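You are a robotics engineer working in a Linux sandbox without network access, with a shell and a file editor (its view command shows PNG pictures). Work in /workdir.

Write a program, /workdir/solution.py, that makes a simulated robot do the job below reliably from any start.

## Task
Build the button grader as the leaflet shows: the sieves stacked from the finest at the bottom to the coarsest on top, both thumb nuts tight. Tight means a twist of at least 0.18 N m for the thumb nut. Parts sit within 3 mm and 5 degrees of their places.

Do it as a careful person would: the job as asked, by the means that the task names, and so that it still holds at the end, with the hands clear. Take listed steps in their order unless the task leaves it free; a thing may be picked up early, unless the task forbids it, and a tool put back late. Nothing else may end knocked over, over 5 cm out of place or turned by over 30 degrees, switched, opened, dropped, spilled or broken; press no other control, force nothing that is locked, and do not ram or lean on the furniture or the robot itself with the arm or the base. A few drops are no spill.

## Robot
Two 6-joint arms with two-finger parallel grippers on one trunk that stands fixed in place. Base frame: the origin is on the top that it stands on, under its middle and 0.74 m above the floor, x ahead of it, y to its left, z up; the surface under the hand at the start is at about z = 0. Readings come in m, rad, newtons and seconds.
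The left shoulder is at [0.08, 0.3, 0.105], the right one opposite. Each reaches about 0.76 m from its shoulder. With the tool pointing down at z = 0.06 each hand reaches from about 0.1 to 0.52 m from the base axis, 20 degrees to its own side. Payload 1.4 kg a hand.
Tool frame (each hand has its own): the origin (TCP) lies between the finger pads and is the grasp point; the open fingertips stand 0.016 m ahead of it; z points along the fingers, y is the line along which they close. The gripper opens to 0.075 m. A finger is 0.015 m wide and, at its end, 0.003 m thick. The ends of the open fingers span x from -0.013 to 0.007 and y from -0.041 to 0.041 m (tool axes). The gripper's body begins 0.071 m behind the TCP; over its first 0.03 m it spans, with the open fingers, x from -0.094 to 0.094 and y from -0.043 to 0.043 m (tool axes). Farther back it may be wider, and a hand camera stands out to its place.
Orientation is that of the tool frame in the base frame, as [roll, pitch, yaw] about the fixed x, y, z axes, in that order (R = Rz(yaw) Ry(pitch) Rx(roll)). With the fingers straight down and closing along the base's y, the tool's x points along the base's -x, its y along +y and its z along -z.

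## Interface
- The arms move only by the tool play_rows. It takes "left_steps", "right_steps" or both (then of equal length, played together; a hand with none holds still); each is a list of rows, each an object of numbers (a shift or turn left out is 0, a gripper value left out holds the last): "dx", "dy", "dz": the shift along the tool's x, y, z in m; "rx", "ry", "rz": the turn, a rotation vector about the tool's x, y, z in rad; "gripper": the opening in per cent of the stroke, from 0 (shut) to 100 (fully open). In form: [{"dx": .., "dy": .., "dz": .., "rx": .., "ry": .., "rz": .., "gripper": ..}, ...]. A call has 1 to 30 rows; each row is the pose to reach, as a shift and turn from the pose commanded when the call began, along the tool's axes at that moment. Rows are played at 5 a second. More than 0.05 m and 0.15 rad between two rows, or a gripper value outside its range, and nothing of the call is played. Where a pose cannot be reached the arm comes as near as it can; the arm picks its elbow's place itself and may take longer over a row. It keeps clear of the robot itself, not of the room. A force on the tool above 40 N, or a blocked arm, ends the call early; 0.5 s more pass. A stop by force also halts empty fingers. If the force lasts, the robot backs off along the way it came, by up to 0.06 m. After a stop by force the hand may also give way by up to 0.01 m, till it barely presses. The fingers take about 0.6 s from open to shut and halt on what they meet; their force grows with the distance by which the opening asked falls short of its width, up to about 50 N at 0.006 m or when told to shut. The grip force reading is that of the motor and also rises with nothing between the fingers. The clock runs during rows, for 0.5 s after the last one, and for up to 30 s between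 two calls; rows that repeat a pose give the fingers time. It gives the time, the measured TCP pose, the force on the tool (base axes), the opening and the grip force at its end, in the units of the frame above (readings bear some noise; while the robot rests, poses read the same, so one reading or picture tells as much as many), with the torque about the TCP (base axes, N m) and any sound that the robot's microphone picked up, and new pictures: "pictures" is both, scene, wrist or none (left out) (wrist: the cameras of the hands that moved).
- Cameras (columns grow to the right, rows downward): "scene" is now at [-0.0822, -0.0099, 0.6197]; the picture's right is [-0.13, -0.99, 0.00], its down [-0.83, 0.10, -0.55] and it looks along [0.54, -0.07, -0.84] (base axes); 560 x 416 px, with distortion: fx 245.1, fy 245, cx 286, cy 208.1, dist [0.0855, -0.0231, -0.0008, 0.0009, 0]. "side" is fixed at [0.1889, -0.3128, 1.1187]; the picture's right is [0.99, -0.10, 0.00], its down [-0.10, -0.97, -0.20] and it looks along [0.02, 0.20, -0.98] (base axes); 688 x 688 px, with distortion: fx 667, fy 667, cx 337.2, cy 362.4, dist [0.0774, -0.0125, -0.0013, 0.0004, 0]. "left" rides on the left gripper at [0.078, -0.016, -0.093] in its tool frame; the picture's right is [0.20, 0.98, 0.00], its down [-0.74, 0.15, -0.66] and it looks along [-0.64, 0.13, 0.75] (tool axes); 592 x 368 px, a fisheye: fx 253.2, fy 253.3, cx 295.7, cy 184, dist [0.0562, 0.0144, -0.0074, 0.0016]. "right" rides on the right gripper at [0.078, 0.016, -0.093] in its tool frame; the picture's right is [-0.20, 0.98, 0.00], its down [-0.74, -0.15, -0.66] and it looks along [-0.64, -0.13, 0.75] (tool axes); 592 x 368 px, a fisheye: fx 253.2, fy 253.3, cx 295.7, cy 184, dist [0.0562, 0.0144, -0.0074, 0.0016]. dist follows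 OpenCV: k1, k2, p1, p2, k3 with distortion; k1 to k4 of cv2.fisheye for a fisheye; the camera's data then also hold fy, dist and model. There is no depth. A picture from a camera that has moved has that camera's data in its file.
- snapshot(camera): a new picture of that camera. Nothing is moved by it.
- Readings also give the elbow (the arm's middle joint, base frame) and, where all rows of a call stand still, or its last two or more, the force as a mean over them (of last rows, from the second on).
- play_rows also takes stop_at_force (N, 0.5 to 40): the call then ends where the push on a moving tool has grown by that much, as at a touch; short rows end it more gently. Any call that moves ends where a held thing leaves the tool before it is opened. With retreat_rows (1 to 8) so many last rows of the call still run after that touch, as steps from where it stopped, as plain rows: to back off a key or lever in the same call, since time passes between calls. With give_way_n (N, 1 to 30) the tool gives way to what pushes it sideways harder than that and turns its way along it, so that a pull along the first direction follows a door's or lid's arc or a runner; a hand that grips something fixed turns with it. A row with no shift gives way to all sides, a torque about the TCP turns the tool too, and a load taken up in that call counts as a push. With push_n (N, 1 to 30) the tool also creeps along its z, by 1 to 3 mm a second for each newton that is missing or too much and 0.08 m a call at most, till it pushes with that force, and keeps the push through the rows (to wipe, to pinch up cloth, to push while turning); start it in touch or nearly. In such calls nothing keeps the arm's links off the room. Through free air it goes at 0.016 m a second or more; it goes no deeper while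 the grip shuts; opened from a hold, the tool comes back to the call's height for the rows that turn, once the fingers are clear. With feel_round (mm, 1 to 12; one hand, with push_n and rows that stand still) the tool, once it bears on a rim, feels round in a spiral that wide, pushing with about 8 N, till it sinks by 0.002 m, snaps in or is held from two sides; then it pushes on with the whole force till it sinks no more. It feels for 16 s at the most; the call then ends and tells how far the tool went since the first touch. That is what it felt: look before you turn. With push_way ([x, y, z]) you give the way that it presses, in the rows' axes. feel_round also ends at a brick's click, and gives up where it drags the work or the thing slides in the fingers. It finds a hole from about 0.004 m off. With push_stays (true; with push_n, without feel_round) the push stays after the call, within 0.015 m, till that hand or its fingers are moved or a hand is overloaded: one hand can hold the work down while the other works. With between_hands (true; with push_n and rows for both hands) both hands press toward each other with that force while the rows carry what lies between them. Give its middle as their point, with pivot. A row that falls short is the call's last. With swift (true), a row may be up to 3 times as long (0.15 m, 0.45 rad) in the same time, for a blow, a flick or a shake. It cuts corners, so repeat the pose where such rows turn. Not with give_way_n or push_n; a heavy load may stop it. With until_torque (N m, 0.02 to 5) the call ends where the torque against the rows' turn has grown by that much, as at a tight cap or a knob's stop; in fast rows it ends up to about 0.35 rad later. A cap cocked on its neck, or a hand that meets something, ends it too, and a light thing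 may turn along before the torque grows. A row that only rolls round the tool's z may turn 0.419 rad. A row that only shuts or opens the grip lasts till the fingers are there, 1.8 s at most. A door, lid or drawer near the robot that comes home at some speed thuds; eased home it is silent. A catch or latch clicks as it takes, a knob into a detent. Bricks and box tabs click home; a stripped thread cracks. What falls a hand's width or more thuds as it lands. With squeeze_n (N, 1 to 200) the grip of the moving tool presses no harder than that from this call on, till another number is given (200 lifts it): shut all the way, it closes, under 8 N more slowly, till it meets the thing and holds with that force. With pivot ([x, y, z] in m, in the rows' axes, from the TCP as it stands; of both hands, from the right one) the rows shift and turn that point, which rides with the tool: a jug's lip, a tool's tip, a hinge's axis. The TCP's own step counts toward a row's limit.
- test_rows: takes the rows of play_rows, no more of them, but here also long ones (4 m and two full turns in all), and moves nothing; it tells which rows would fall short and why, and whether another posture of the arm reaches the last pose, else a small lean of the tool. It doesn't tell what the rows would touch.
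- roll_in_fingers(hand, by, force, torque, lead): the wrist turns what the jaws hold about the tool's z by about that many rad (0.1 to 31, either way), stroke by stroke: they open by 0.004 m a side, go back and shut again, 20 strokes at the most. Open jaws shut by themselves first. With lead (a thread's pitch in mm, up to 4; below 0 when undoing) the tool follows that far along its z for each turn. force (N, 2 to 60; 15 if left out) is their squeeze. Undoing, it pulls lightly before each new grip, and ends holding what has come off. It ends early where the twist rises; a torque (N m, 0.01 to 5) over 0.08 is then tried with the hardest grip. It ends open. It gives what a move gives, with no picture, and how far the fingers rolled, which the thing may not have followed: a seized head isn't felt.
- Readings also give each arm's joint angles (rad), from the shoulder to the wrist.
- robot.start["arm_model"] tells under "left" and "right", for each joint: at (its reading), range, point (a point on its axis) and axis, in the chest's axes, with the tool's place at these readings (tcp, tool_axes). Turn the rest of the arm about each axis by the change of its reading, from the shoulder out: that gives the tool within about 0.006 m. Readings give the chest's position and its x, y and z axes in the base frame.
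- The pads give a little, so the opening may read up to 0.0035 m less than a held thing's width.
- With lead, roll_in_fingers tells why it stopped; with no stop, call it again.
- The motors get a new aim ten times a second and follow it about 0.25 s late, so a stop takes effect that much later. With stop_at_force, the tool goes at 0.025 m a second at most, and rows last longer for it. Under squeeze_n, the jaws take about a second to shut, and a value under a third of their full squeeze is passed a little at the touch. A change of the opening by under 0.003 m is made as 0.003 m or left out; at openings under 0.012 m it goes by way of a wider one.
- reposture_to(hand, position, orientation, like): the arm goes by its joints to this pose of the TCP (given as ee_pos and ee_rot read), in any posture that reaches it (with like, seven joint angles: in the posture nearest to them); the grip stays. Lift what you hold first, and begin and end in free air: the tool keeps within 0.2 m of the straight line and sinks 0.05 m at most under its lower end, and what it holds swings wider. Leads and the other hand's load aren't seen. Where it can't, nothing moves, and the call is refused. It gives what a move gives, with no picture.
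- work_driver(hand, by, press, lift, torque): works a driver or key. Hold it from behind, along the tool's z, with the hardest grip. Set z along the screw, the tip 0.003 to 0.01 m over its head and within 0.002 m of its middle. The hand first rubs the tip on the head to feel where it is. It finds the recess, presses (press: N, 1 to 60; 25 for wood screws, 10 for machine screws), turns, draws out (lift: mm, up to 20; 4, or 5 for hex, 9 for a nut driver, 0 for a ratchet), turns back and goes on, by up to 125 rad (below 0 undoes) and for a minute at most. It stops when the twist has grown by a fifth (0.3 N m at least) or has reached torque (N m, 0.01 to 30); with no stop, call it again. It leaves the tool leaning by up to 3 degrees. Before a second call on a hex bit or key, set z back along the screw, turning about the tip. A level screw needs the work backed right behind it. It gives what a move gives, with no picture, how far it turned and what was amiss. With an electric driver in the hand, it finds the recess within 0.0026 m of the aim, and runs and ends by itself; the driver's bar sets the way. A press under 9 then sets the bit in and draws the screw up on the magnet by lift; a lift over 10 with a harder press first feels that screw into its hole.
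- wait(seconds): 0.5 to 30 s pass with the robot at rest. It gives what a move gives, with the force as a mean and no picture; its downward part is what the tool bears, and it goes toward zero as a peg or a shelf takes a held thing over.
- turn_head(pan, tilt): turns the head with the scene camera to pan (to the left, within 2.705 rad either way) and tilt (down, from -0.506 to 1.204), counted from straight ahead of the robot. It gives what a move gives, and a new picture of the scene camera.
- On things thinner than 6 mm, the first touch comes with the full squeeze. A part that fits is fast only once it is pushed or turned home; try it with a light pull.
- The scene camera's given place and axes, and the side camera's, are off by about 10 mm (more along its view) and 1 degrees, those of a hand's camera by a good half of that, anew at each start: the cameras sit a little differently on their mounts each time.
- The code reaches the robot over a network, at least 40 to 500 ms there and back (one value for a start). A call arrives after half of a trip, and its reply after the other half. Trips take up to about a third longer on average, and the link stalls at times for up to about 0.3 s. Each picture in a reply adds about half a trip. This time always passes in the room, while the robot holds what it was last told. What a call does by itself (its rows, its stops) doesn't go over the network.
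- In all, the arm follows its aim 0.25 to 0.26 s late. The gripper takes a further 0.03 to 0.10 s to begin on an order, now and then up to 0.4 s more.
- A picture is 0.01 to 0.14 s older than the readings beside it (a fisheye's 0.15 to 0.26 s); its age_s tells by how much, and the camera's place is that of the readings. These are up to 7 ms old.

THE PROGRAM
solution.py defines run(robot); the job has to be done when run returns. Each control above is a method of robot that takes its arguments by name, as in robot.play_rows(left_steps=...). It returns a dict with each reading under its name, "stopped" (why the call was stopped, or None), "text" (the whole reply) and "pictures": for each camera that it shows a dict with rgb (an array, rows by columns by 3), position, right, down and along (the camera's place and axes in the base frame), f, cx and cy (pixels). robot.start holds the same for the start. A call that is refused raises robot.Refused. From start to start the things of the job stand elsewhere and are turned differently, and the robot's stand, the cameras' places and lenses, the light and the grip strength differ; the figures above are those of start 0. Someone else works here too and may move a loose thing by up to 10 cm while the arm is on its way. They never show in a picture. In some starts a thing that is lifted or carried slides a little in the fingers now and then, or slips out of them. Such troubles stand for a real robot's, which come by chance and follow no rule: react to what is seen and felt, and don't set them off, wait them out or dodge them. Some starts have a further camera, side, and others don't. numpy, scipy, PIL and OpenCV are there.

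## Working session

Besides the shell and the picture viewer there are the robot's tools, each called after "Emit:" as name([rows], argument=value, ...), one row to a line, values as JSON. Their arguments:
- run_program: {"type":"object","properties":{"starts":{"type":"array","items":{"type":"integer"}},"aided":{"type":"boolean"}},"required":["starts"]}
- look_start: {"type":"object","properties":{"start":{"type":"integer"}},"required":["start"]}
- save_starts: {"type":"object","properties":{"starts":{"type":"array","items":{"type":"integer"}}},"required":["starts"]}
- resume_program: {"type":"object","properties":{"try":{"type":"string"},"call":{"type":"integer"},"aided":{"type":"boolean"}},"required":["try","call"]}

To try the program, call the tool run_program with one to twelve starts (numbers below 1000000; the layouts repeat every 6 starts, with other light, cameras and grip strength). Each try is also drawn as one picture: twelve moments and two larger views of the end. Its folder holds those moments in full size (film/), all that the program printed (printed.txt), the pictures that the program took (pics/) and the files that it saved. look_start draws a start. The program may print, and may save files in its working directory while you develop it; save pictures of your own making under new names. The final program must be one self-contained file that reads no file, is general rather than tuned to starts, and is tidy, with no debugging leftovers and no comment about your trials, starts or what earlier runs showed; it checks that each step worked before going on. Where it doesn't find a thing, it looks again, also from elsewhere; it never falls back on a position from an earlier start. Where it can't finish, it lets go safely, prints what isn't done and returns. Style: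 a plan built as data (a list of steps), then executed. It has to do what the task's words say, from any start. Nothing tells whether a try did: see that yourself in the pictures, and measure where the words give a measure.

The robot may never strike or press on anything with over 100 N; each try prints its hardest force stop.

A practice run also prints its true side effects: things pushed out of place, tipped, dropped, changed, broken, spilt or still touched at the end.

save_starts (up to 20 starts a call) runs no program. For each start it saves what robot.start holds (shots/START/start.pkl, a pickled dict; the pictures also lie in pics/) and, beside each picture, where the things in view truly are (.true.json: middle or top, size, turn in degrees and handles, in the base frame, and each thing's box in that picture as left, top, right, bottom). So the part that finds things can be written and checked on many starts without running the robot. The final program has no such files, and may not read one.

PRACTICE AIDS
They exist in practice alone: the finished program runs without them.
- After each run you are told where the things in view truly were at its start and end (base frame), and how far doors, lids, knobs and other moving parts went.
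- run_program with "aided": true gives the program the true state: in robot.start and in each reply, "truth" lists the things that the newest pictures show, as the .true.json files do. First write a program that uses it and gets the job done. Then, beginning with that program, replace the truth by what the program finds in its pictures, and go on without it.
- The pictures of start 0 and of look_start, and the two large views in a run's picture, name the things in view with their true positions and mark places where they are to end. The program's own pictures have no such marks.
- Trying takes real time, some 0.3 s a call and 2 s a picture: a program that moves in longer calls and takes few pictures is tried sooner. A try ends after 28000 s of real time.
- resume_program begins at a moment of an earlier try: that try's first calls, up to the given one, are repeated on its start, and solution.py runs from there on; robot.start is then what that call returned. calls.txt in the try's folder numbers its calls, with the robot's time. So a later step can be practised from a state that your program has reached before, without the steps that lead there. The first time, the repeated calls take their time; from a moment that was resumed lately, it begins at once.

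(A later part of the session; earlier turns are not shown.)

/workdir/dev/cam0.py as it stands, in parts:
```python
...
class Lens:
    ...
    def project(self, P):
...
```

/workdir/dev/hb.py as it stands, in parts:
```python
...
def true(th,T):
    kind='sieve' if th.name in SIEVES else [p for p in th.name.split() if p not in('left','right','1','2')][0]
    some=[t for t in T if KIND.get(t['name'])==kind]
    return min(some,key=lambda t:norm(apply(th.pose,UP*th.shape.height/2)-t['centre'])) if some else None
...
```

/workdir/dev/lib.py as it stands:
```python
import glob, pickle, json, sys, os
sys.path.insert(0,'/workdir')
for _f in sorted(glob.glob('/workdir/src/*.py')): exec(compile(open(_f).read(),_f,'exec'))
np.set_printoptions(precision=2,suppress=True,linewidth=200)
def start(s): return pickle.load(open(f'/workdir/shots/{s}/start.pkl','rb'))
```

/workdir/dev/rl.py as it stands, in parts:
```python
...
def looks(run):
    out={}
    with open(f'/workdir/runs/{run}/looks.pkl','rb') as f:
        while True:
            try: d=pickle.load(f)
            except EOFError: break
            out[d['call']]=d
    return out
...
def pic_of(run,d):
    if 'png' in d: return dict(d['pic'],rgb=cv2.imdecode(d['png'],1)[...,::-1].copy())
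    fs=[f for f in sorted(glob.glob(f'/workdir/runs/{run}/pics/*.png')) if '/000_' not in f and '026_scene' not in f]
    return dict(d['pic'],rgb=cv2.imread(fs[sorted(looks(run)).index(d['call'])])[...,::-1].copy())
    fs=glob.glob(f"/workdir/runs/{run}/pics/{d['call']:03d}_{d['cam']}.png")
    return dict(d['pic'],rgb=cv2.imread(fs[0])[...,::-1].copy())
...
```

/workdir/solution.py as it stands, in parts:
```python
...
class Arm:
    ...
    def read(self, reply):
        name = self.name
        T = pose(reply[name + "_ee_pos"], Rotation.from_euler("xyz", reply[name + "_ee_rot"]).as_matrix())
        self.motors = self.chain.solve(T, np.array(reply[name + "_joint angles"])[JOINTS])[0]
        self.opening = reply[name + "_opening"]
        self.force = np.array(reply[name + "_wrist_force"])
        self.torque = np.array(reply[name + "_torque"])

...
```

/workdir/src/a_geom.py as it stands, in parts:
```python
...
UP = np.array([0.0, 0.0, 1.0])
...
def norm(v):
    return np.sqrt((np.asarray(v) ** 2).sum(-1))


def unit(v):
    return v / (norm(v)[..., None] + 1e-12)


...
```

```bash
cd /workdir; ls shots/3 shots/3/pics; python3 -c "
import json;d=json.load(open('shots/3/pics/000_scene.true.json'));print(json.dumps(d)[:1500])"
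```

```text
shots/3:
pics
start.pkl

shots/3/pics:
000_left.json
000_left.png
000_left.true.json
000_right.json
000_right.png
000_right.true.json
000_scene.json
000_scene.png
000_scene.true.json
000_side.json
000_side.png
000_side.true.json
{"time_s": 0.0, "things": [{"name": "grader base", "centre": [0.235, -0.069, 0.118], "size": [0.216, 0.128, 0.237], "yaw": -93.0, "tilt": 0, "foot_top_z": [0.0, 0.237], "box": [250, 177, 347, 263]}, {"name": "catch pan", "centre": [0.207, -0.255, 0.013], "size": [0.1, 0.1, 0.026], "yaw": -96.0, "tilt": 0, "foot_top_z": [0.0, 0.026], "box": [348, 219, 392, 260]}, {"name": "sieve", "centre": [0.368, 0.26, 0.015], "size": [0.1, 0.1, 0.03], "yaw": -117.0, "tilt": 0, "foot_top_z": [0.0, 0.03], "box": [144, 184, 186, 221]}, {"name": "sieve", "centre": [0.21, -0.388, 0.015], "size": [0.1, 0.1, 0.03], "yaw": -101.0, "tilt": 0, "foot_top_z": [0.0, 0.03], "box": [401, 214, 417, 244]}, {"name": "sieve", "centre": [0.233, 0.13, 0.015], "size": [0.1, 0.1, 0.03], "yaw": -99.0, "tilt": 0, "foot_top_z": [0.0, 0.03], "box": [191, 223, 235, 264]}, {"name": "sieve", "centre": [0.505, -0.119, 0.015], "size": [0.1, 0.1, 0.03], "yaw": -107.0, "tilt": 0, "foot_top_z": [0.0, 0.03], "box": [283, 141, 317, 171]}, {"name": "sieve", "centre": [0.219, 0.296, 0.015], "size": [0.1, 0.1, 0.03], "yaw": -76.0, "tilt": 0, "foot_top_z": [0.0, 0.03], "box": [114, 234, 165, 279]}, {"name": "sieve", "centre": [0.373, 0.131, 0.015], "size": [0.1, 0.1, 0.03], "yaw": -76.0, "tilt": 0, "foot_top_z": [0.0, 0.03], "box": [195, 180, 234, 214]}, {"name": "grader lid", "centre": [0.37, -0.364, 0.014], "size": [0.1, 0.1, 0.028], "yaw": -63.0, "tilt": 0, "foot_top_z": [0.0, 0.028], "box": [373, 172, 410, 200]}, {"name": "cla
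```

```bash
cd /workdir && cat > dev/lf.py <<'EOF'
from rl import *
tiles=[]
for s in range(24,30):
    L=looks(f'030_start{s}'); best=(0,None,None)
    for c,d in L.items():
        for t in d['truth']:
            if t['name']=='leaflet' and 'box' in t:
                b=t['box']; a=(b[2]-b[0])*(b[3]-b[1])
                if d['cam']!='scene' and b[0]>3 and b[1]>3 and b[2]<588 and b[3]<364 and a>best[0]: best=(a,d,b)
    a,d,b=best
    im=pic_of(f'030_start{s}',d)['rgb'][max(0,b[1]-5):b[3]+5,max(0,b[0]-5):b[2]+5,::-1]
    tiles.append(cv2.resize(im,(520,440),interpolation=cv2.INTER_CUBIC))
cv2.imwrite('/workdir/view/m.png',np.vstack([np.hstack(tiles[:3]),np.hstack(tiles[3:])]))
EOF
python3 dev/lf.py
```

```text
Traceback (most recent call last):
  File "/workdir/dev/lf.py", line 11, in <module>
    im=pic_of(f'030_start{s}',d)['rgb'][max(0,b[1]-5):b[3]+5,max(0,b[0]-5):b[2]+5,::-1]
       ~~~~~~^^^^^^^^^^^^^^^^^^^
  File "/workdir/dev/rl.py", line 19, in pic_of
    if 'png' in d: return dict(d['pic'],rgb=cv2.imdecode(d['png'],1)[...,::-1].copy())
       ^^^^^^^^^^
TypeError: argument of type 'NoneType' is not iterable
```

View /workdir/view/m.png

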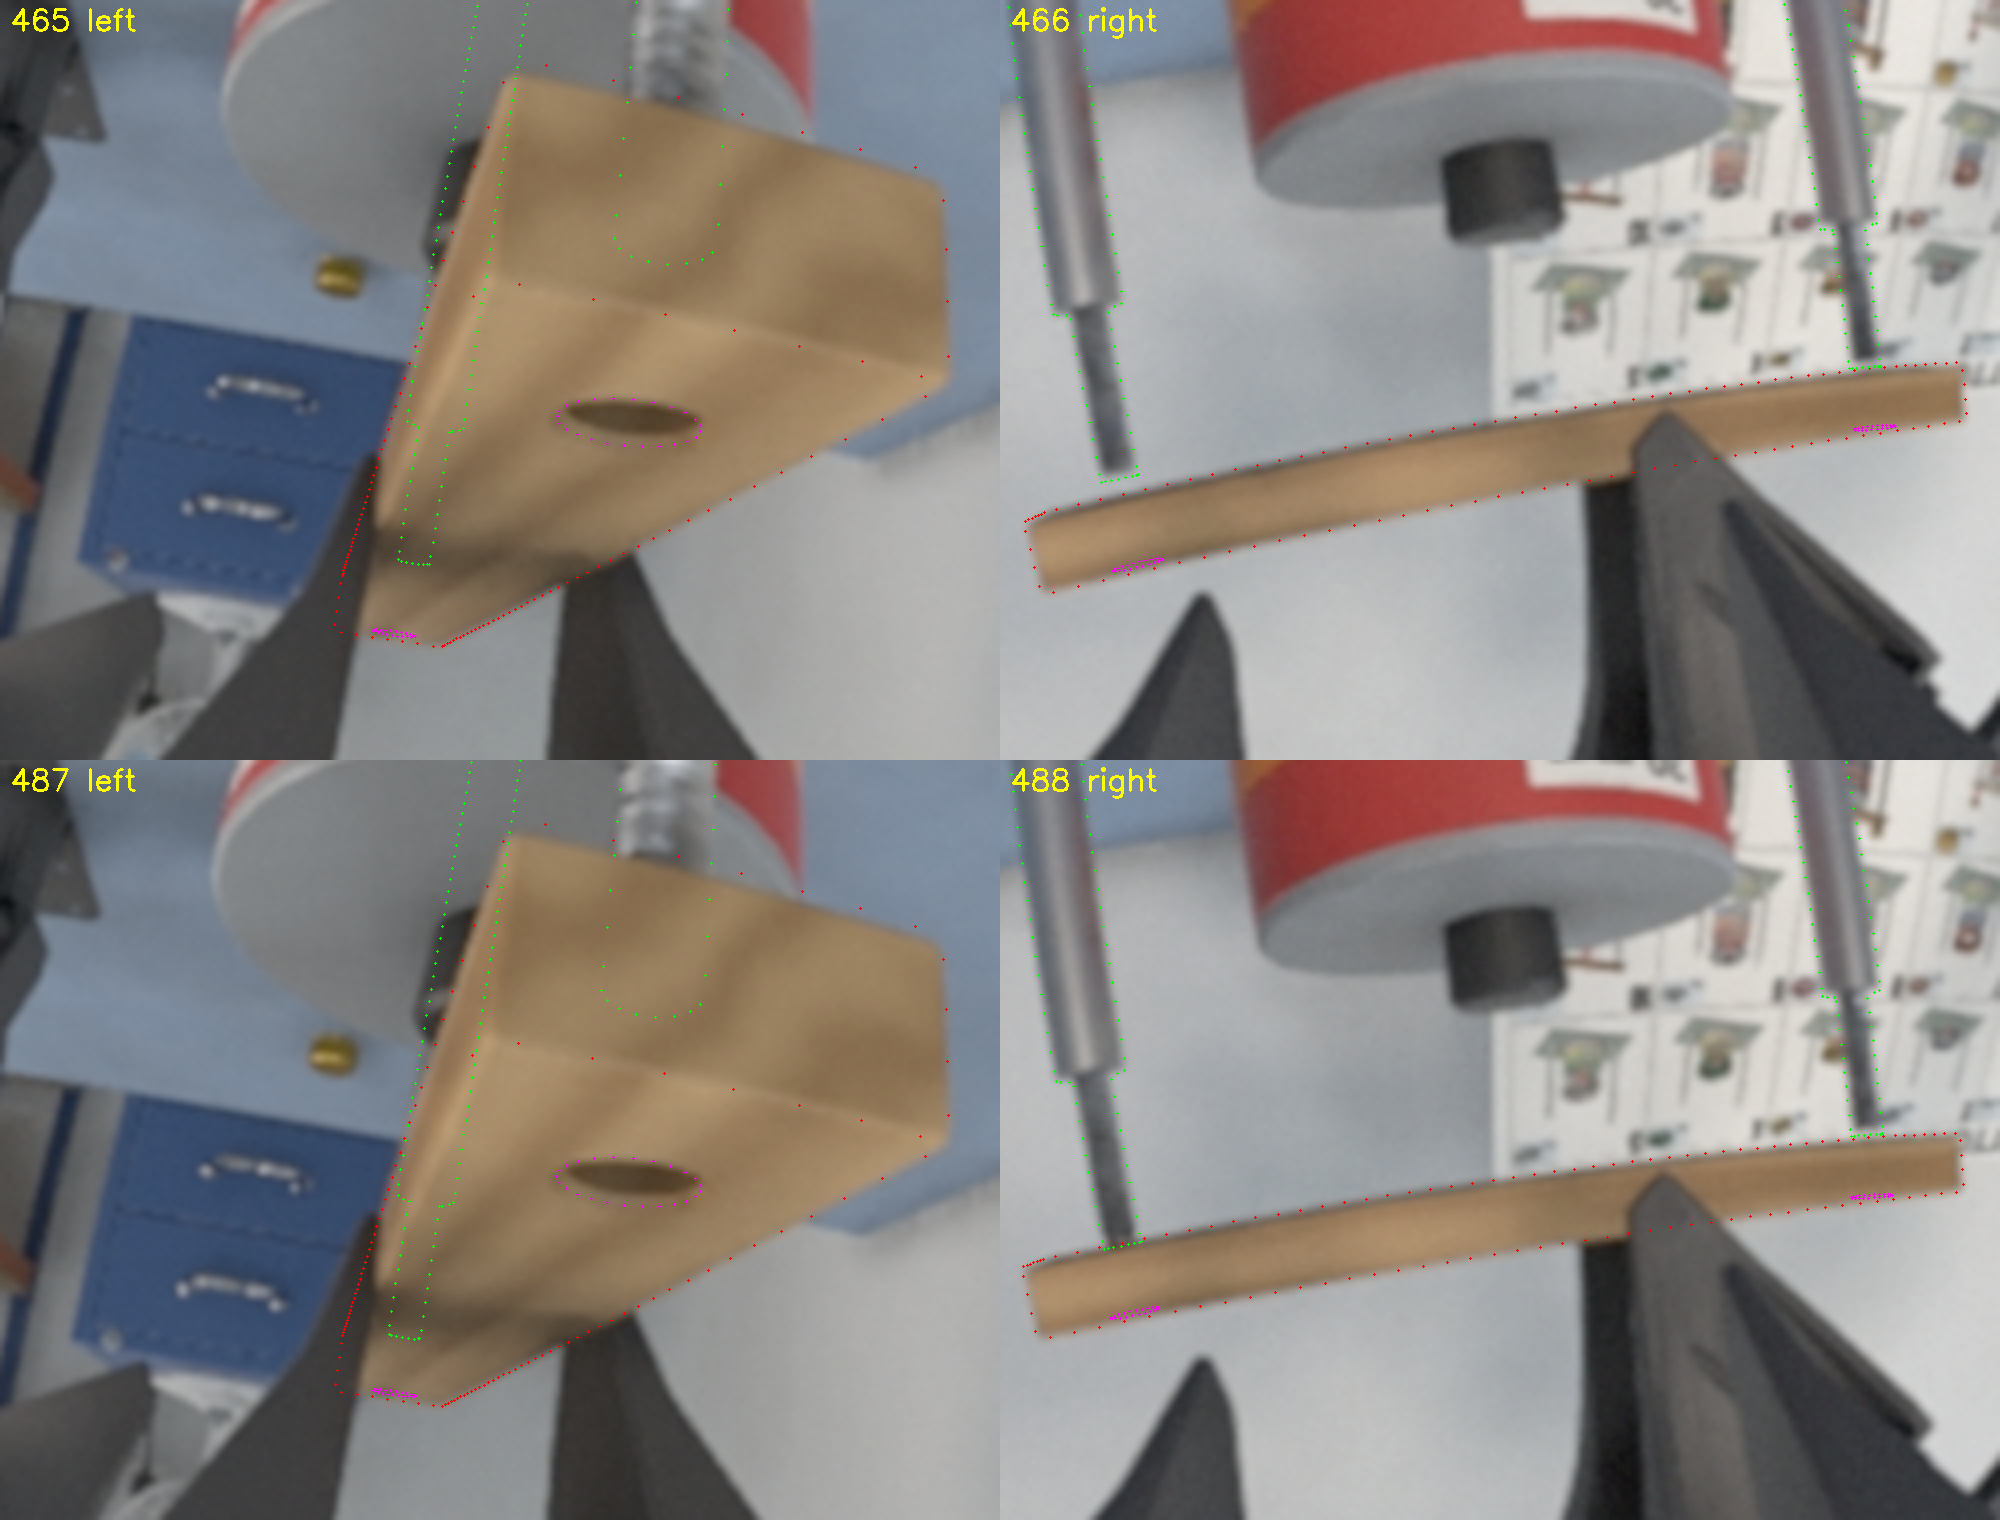

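```bash
cd /workdir && cat > dev/lf.py <<'EOF'
from rl import *
tiles=[]
for s in range(24,30):
    L=looks(f'030_start{s}'); best=(0,None,None)
    for c,d in L.items():
        for t in d['truth']:
            if t['name']=='leaflet' and d['cam']!='scene':
                p=d['pic']; v=np.array(t['centre'])-p['position']; dist=norm(v); cos=v@p['along']/dist
                a=(cos>0.85)*cos/dist
                if a>best[0]: best=(a,d,v)
    a,d,v=best; p=pic_of(f'030_start{s}',d)
    # rectified, upright view toward the leaflet
    z=unit(v); x=unit(np.cross(z,UP)); y=np.cross(z,x)
    g=np.mgrid[-220:220,-260:260].transpose(1,2,0)*0.0007
    rays=v+g[...,1:]*x+g[...,:1]*y
    px=Lens(p).project(rays@np.column_stack([p['right'],p['down'],p['along']])).astype(np.float32)
    tiles.append(cv2.remap(p['rgb'][...,::-1],px[...,0],px[...,1],cv2.INTER_CUBIC))
cv2.imwrite('/workdir/view/m.png',np.vstack([np.hstack(tiles[:3]),np.hstack(tiles[3:])]))
EOF
python3 dev/lf.py
```

```text
(no output)
```

View /workdir/view/m.png

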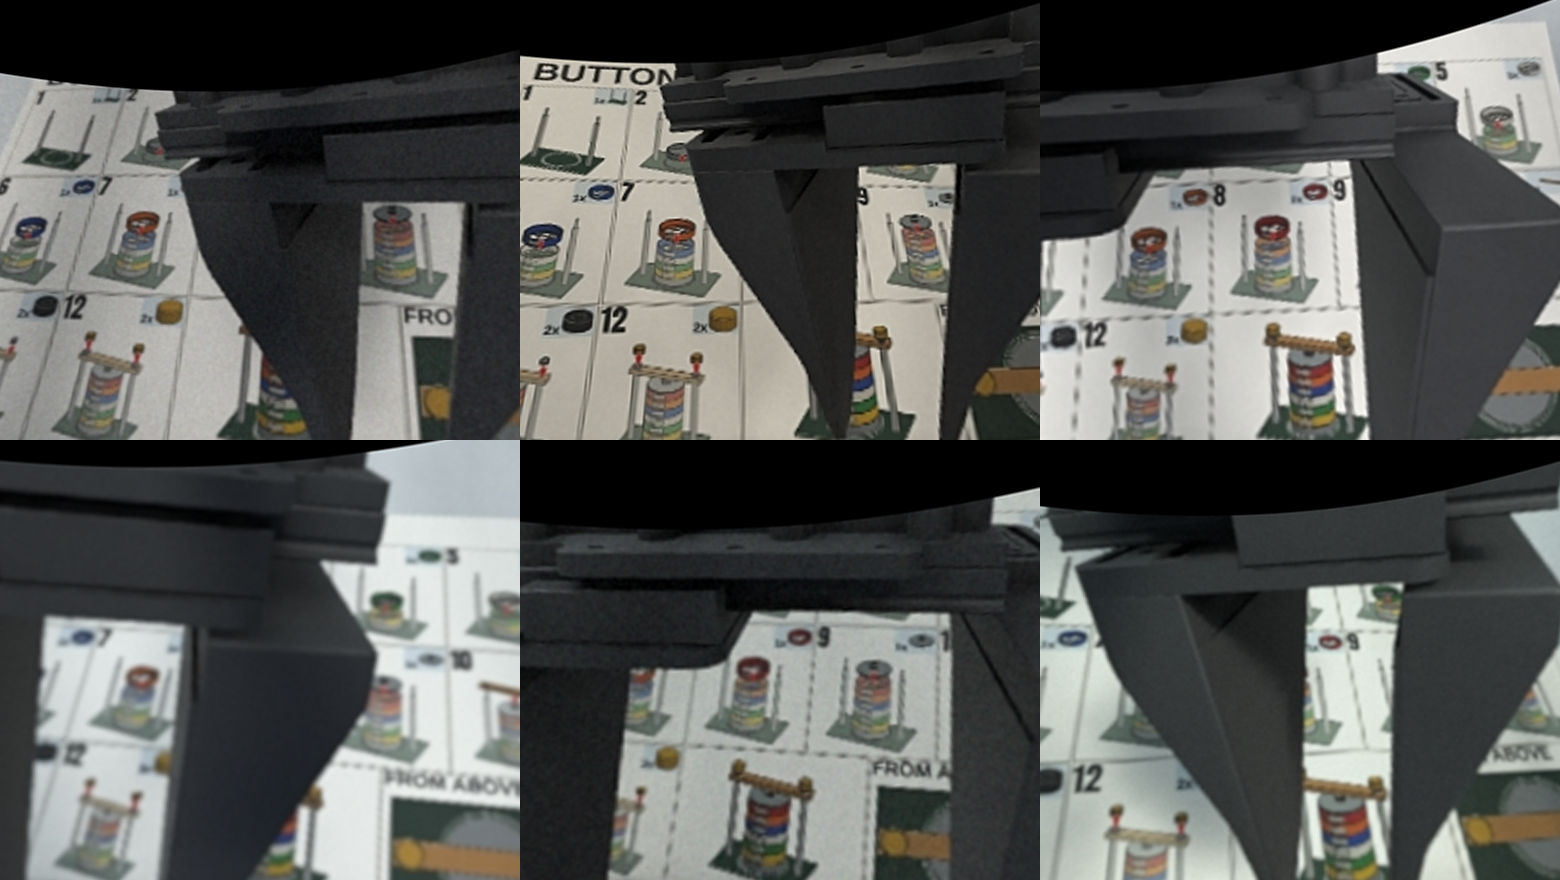

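View /workdir/runs/030_start25/film.png

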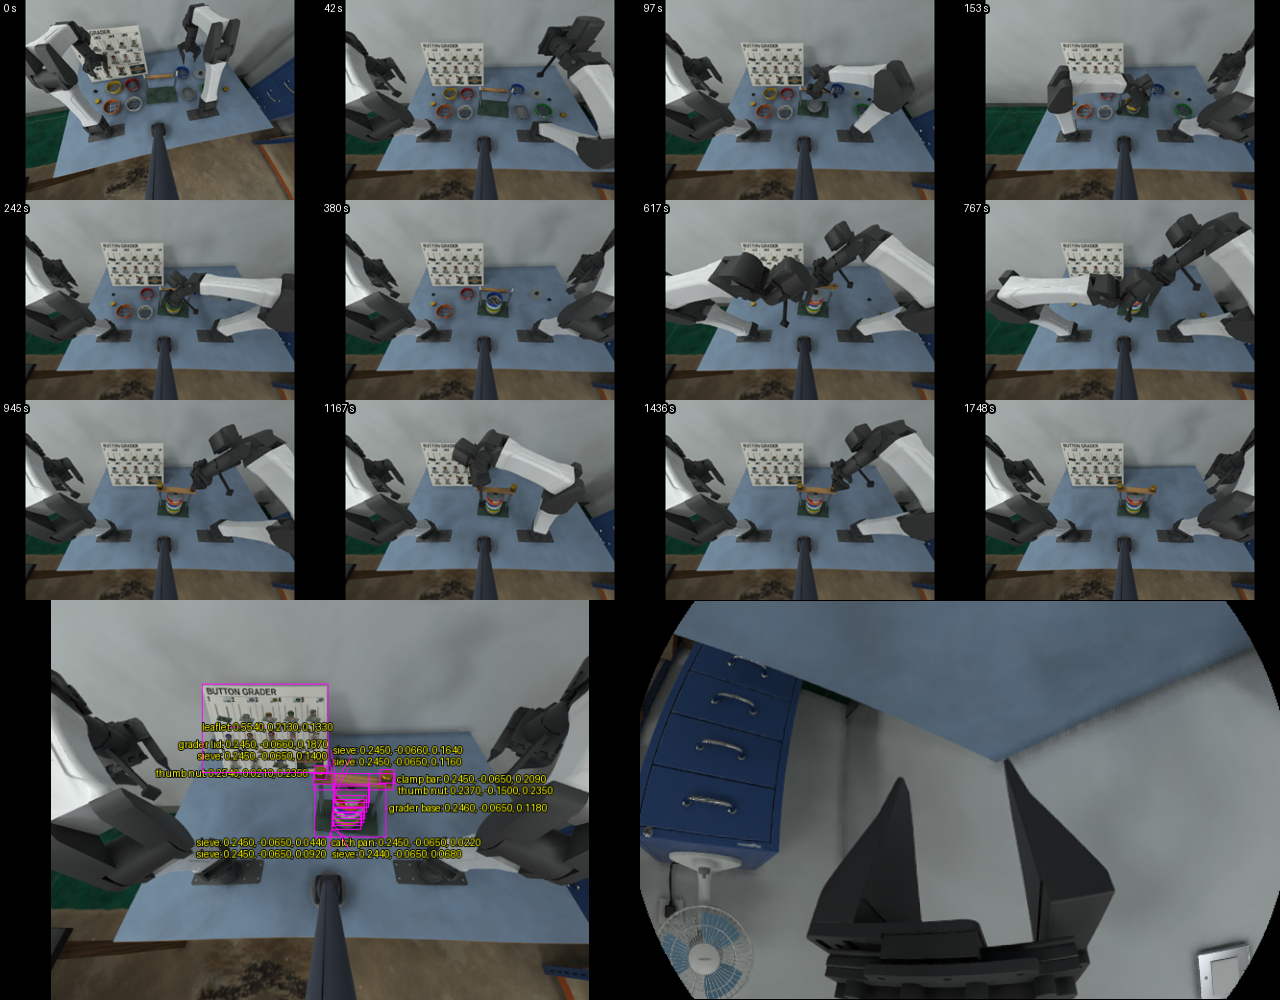

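```bash
cd /workdir && ls runs/030_start25 runs/030_start25/film start0 start0/pics | grep -v ck_ | head -60; python3 -c "
import json;d=json.load(open('shots/3/pics/000_scene.true.json'));print(d.keys());print(set(k for t in d['things'] for k in t))"
```

```text
runs/030_start25:
calls.txt
film
film.png
log.txt
looks.pkl
pics
printed.txt
solution.py
trail.pkl

runs/030_start25/film:
00_0s.png
01_42s.png
02_97s.png
03_153s.png
04_242s.png
05_380s.png
06_617s.png
07_767s.png
08_945s.png
09_1167s.png
10_1436s.png
11_1748s.png

start0:
pics

start0/pics:
000_left.json
000_left.png
000_right.json
000_right.png
000_scene.json
000_scene.png
000_side.json
000_side.png
dict_keys(['time_s', 'things'])
{'tilt', 'name', 'size', 'box', 'foot_top_z', 'centre', 'yaw'}
```

```bash
cd /workdir && awk 'length>128 {print FILENAME":"FNR": "$0}' src/*.py | grep -v "self.note"; cat > /tmp/unused.py <<'EOF'
import ast,re,collections
src=open('/workdir/solution.py').read(); tree=ast.parse(src)
words=collections.Counter(re.findall(r'[A-Za-z_]\w*',src))
for n in ast.walk(tree):
    if isinstance(n,(ast.FunctionDef,ast.ClassDef)) and words[n.name]<2: print('unused def',n.name)
    if isinstance(n,ast.FunctionDef):
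        st={x.id for x in ast.walk(n) if isinstance(x,ast.Name) and isinstance(x.ctx,ast.Store)}|{a.arg for a in n.args.args}
        ld={x.id for x in ast.walk(n) if isinstance(x,ast.Name) and isinstance(x.ctx,ast.Load)}
        if st-ld-{'_','self'}: print(n.name,st-ld-{'_','self'})
    if isinstance(n,ast.Attribute) and isinstance(n.ctx,ast.Store) and words[n.attr]<2: print('attr',n.attr)
for n in tree.body:
    if isinstance(n,ast.Assign):
        for x in ast.walk(n.targets[0]):
            if isinstance(x,ast.Name) and words[x.id]<2: print('const',x.id)
EOF
python3 /tmp/unused.py
```

```text
src/b_arm.py:96:         self.rest = self.chain.solve(tool_pose(np.r_[self.chain.foot + (0.2, 0.15 * self.side), 0.24], 0.6 * self.side, 30 * DEG))[0]
src/b_arm.py:132:         """The shoulder or the elbow, whichever lowers the tool more steeply: its turn and the tool's shift for each metre up."""
src/c_shapes.py:83:         self.face = self.centre + self.half * np.array(list(itertools.product(np.linspace(-0.9, 0.9, 12), (-0.6, 0, 0.6), (1,))))
src/c_shapes.py:148: SIEVES = {tint: Shape(Tube(tint, 49.8, 5.9, 29.5, inner=46.8, crisp=True), Tube(tint, 45.8, 0, 6, inner=42.9)) for tint in SIEVE_COLOURS}
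src/e_scene.py:144:     HULLS = [np.array([[7, 0, 16], [7, 3, 16], [-4, 0, 16], [-4, 3, 16], [7, 7.5, -12], [7, 0, -12], [-30, 0, -12], [-30, 7.5, -12]]) * MM,
src/e_scene.py:165:                 rows += [[p + (0, way * arm.opening / 2, 0), (b - a) / count, (0, out, 0)] for p in between(0.85 * a + 0.15 * b, 0.15 * a + 0.85 * b, count)]
src/e_scene.py:170:         return [self.PLATE] + [(hull + self.ORIGIN + (0, self.hand.arm.opening / 2, 0)) * (1, way, 1) for hull in self.HULLS for way in (-1, 1)]
src/e_scene.py:273:             pair = sorted((self.things[name] for name in names), key=lambda t: (self.base.pose - t.pose)[1, 3] if t.known else 0.0)
src/e_scene.py:286:             given = pose(picture["position"], nearest_rotation(np.column_stack([picture[k] for k in ("right", "down", "along")])))
src/e_scene.py:320:         score = (view.contrast(pixels, trace.normals[some], trace.marks[some], max(1.5, 0.7 * step)) * view.shows(pixels)) @ trace.weights[some]
src/e_scene.py:375:         support, change = self.align(view, thing, others, [min(radius, 4 + np.ptp(trace.pixels, axis=0).max() / 16, 16.0), 3.0, 2.0], shift)
src/e_scene.py:452:         grid = np.stack(np.meshgrid(*(np.arange(a, b, CELL) for a, b in zip(TABLE_FROM, TABLE_TO)), [height], indexing="ij"), -1)[:, :, 0]
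src/e_scene.py:477:         around = np.stack(np.meshgrid(*[np.arange(-reach, reach + 1) * CELL] * 2, [solid.top - HAIR], indexing="ij"), -1)[:, :, 0]
src/e_scene.py:482:             scores.append(cv2.filter2D(likeness, -1, face / face.sum() - 0.8 * halo / halo.sum(), borderType=cv2.BORDER_CONSTANT))
src/e_scene.py:496:         leans = np.vstack([0 * UP, circle(14 * DEG, 0.0, 6), circle(28 * DEG, 0.0, 10)])[:1 if thing.shape.radius < 0.02 else None]
src/f_space.py:78:                 fixed += list(np.c_[others[0], np.maximum(sizes, 12 * MM) + 12 * MM][(sizes > 8 * MM) | (np.arange(len(sizes)) % 4 == 0)])
src/f_space.py:84:         gaps[:, ARM_BALLS.stop - 2:] = np.minimum(gaps[:, ARM_BALLS.stop - 2:], norm(outer[:, :, None] - centres[:, None, :4]).min(2) - 0.04)
src/f_space.py:91:         shift = unit(self.random.normal(size=(count, 3)) + 6 * UP * (kind < 0.45)) * self.random.uniform(0.015, 0.05, (count, 1))
src/f_space.py:113:             needed = np.minimum(margin, (np.minimum(gaps - 2 * MM, 0.7 * margin) + 0.05 * cdist(q * LEVERS, ends * LEVERS)).min(1))
src/g_work.py:46:         return [self.at(yaw, self.depth + 25, way), self.at(yaw - self.sweep / 2, self.depth / 2, way), self.at(yaw - self.sweep)]
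src/g_work.py:92:         liking = merit - 0.8 * np.abs(tilt - tilt[0]) - (0.6 * np.abs(turned) if across is None else np.abs(np.cos(natural + turned - across)))
src/g_work.py:264:             thing.expect(pose(thing.local[:3, 3] * (1, 0, 1), square @ turn((0, lean, 0))), np.array([1, 0.4 * MM, 1, 0.5 * DEG, 1, 0.3 * DEG]))
src/g_work.py:374:             self.body.settle(arm, inside() @ inverse(thing.local), spread(0.8, 1.5, 2.0, 4.0), 5, apply(thing.local, edge), False)
src/g_work.py:553:         thing.put(Ground, flat(*thing.pose[:2, 3], 0.0, yaw_of(thing.pose)), spread(4.0, 0.1, 0.1, 3.0 * bool(thing.shape.period)))
flanks {'eye'}
outline {'eye'}
match {'step'}
```

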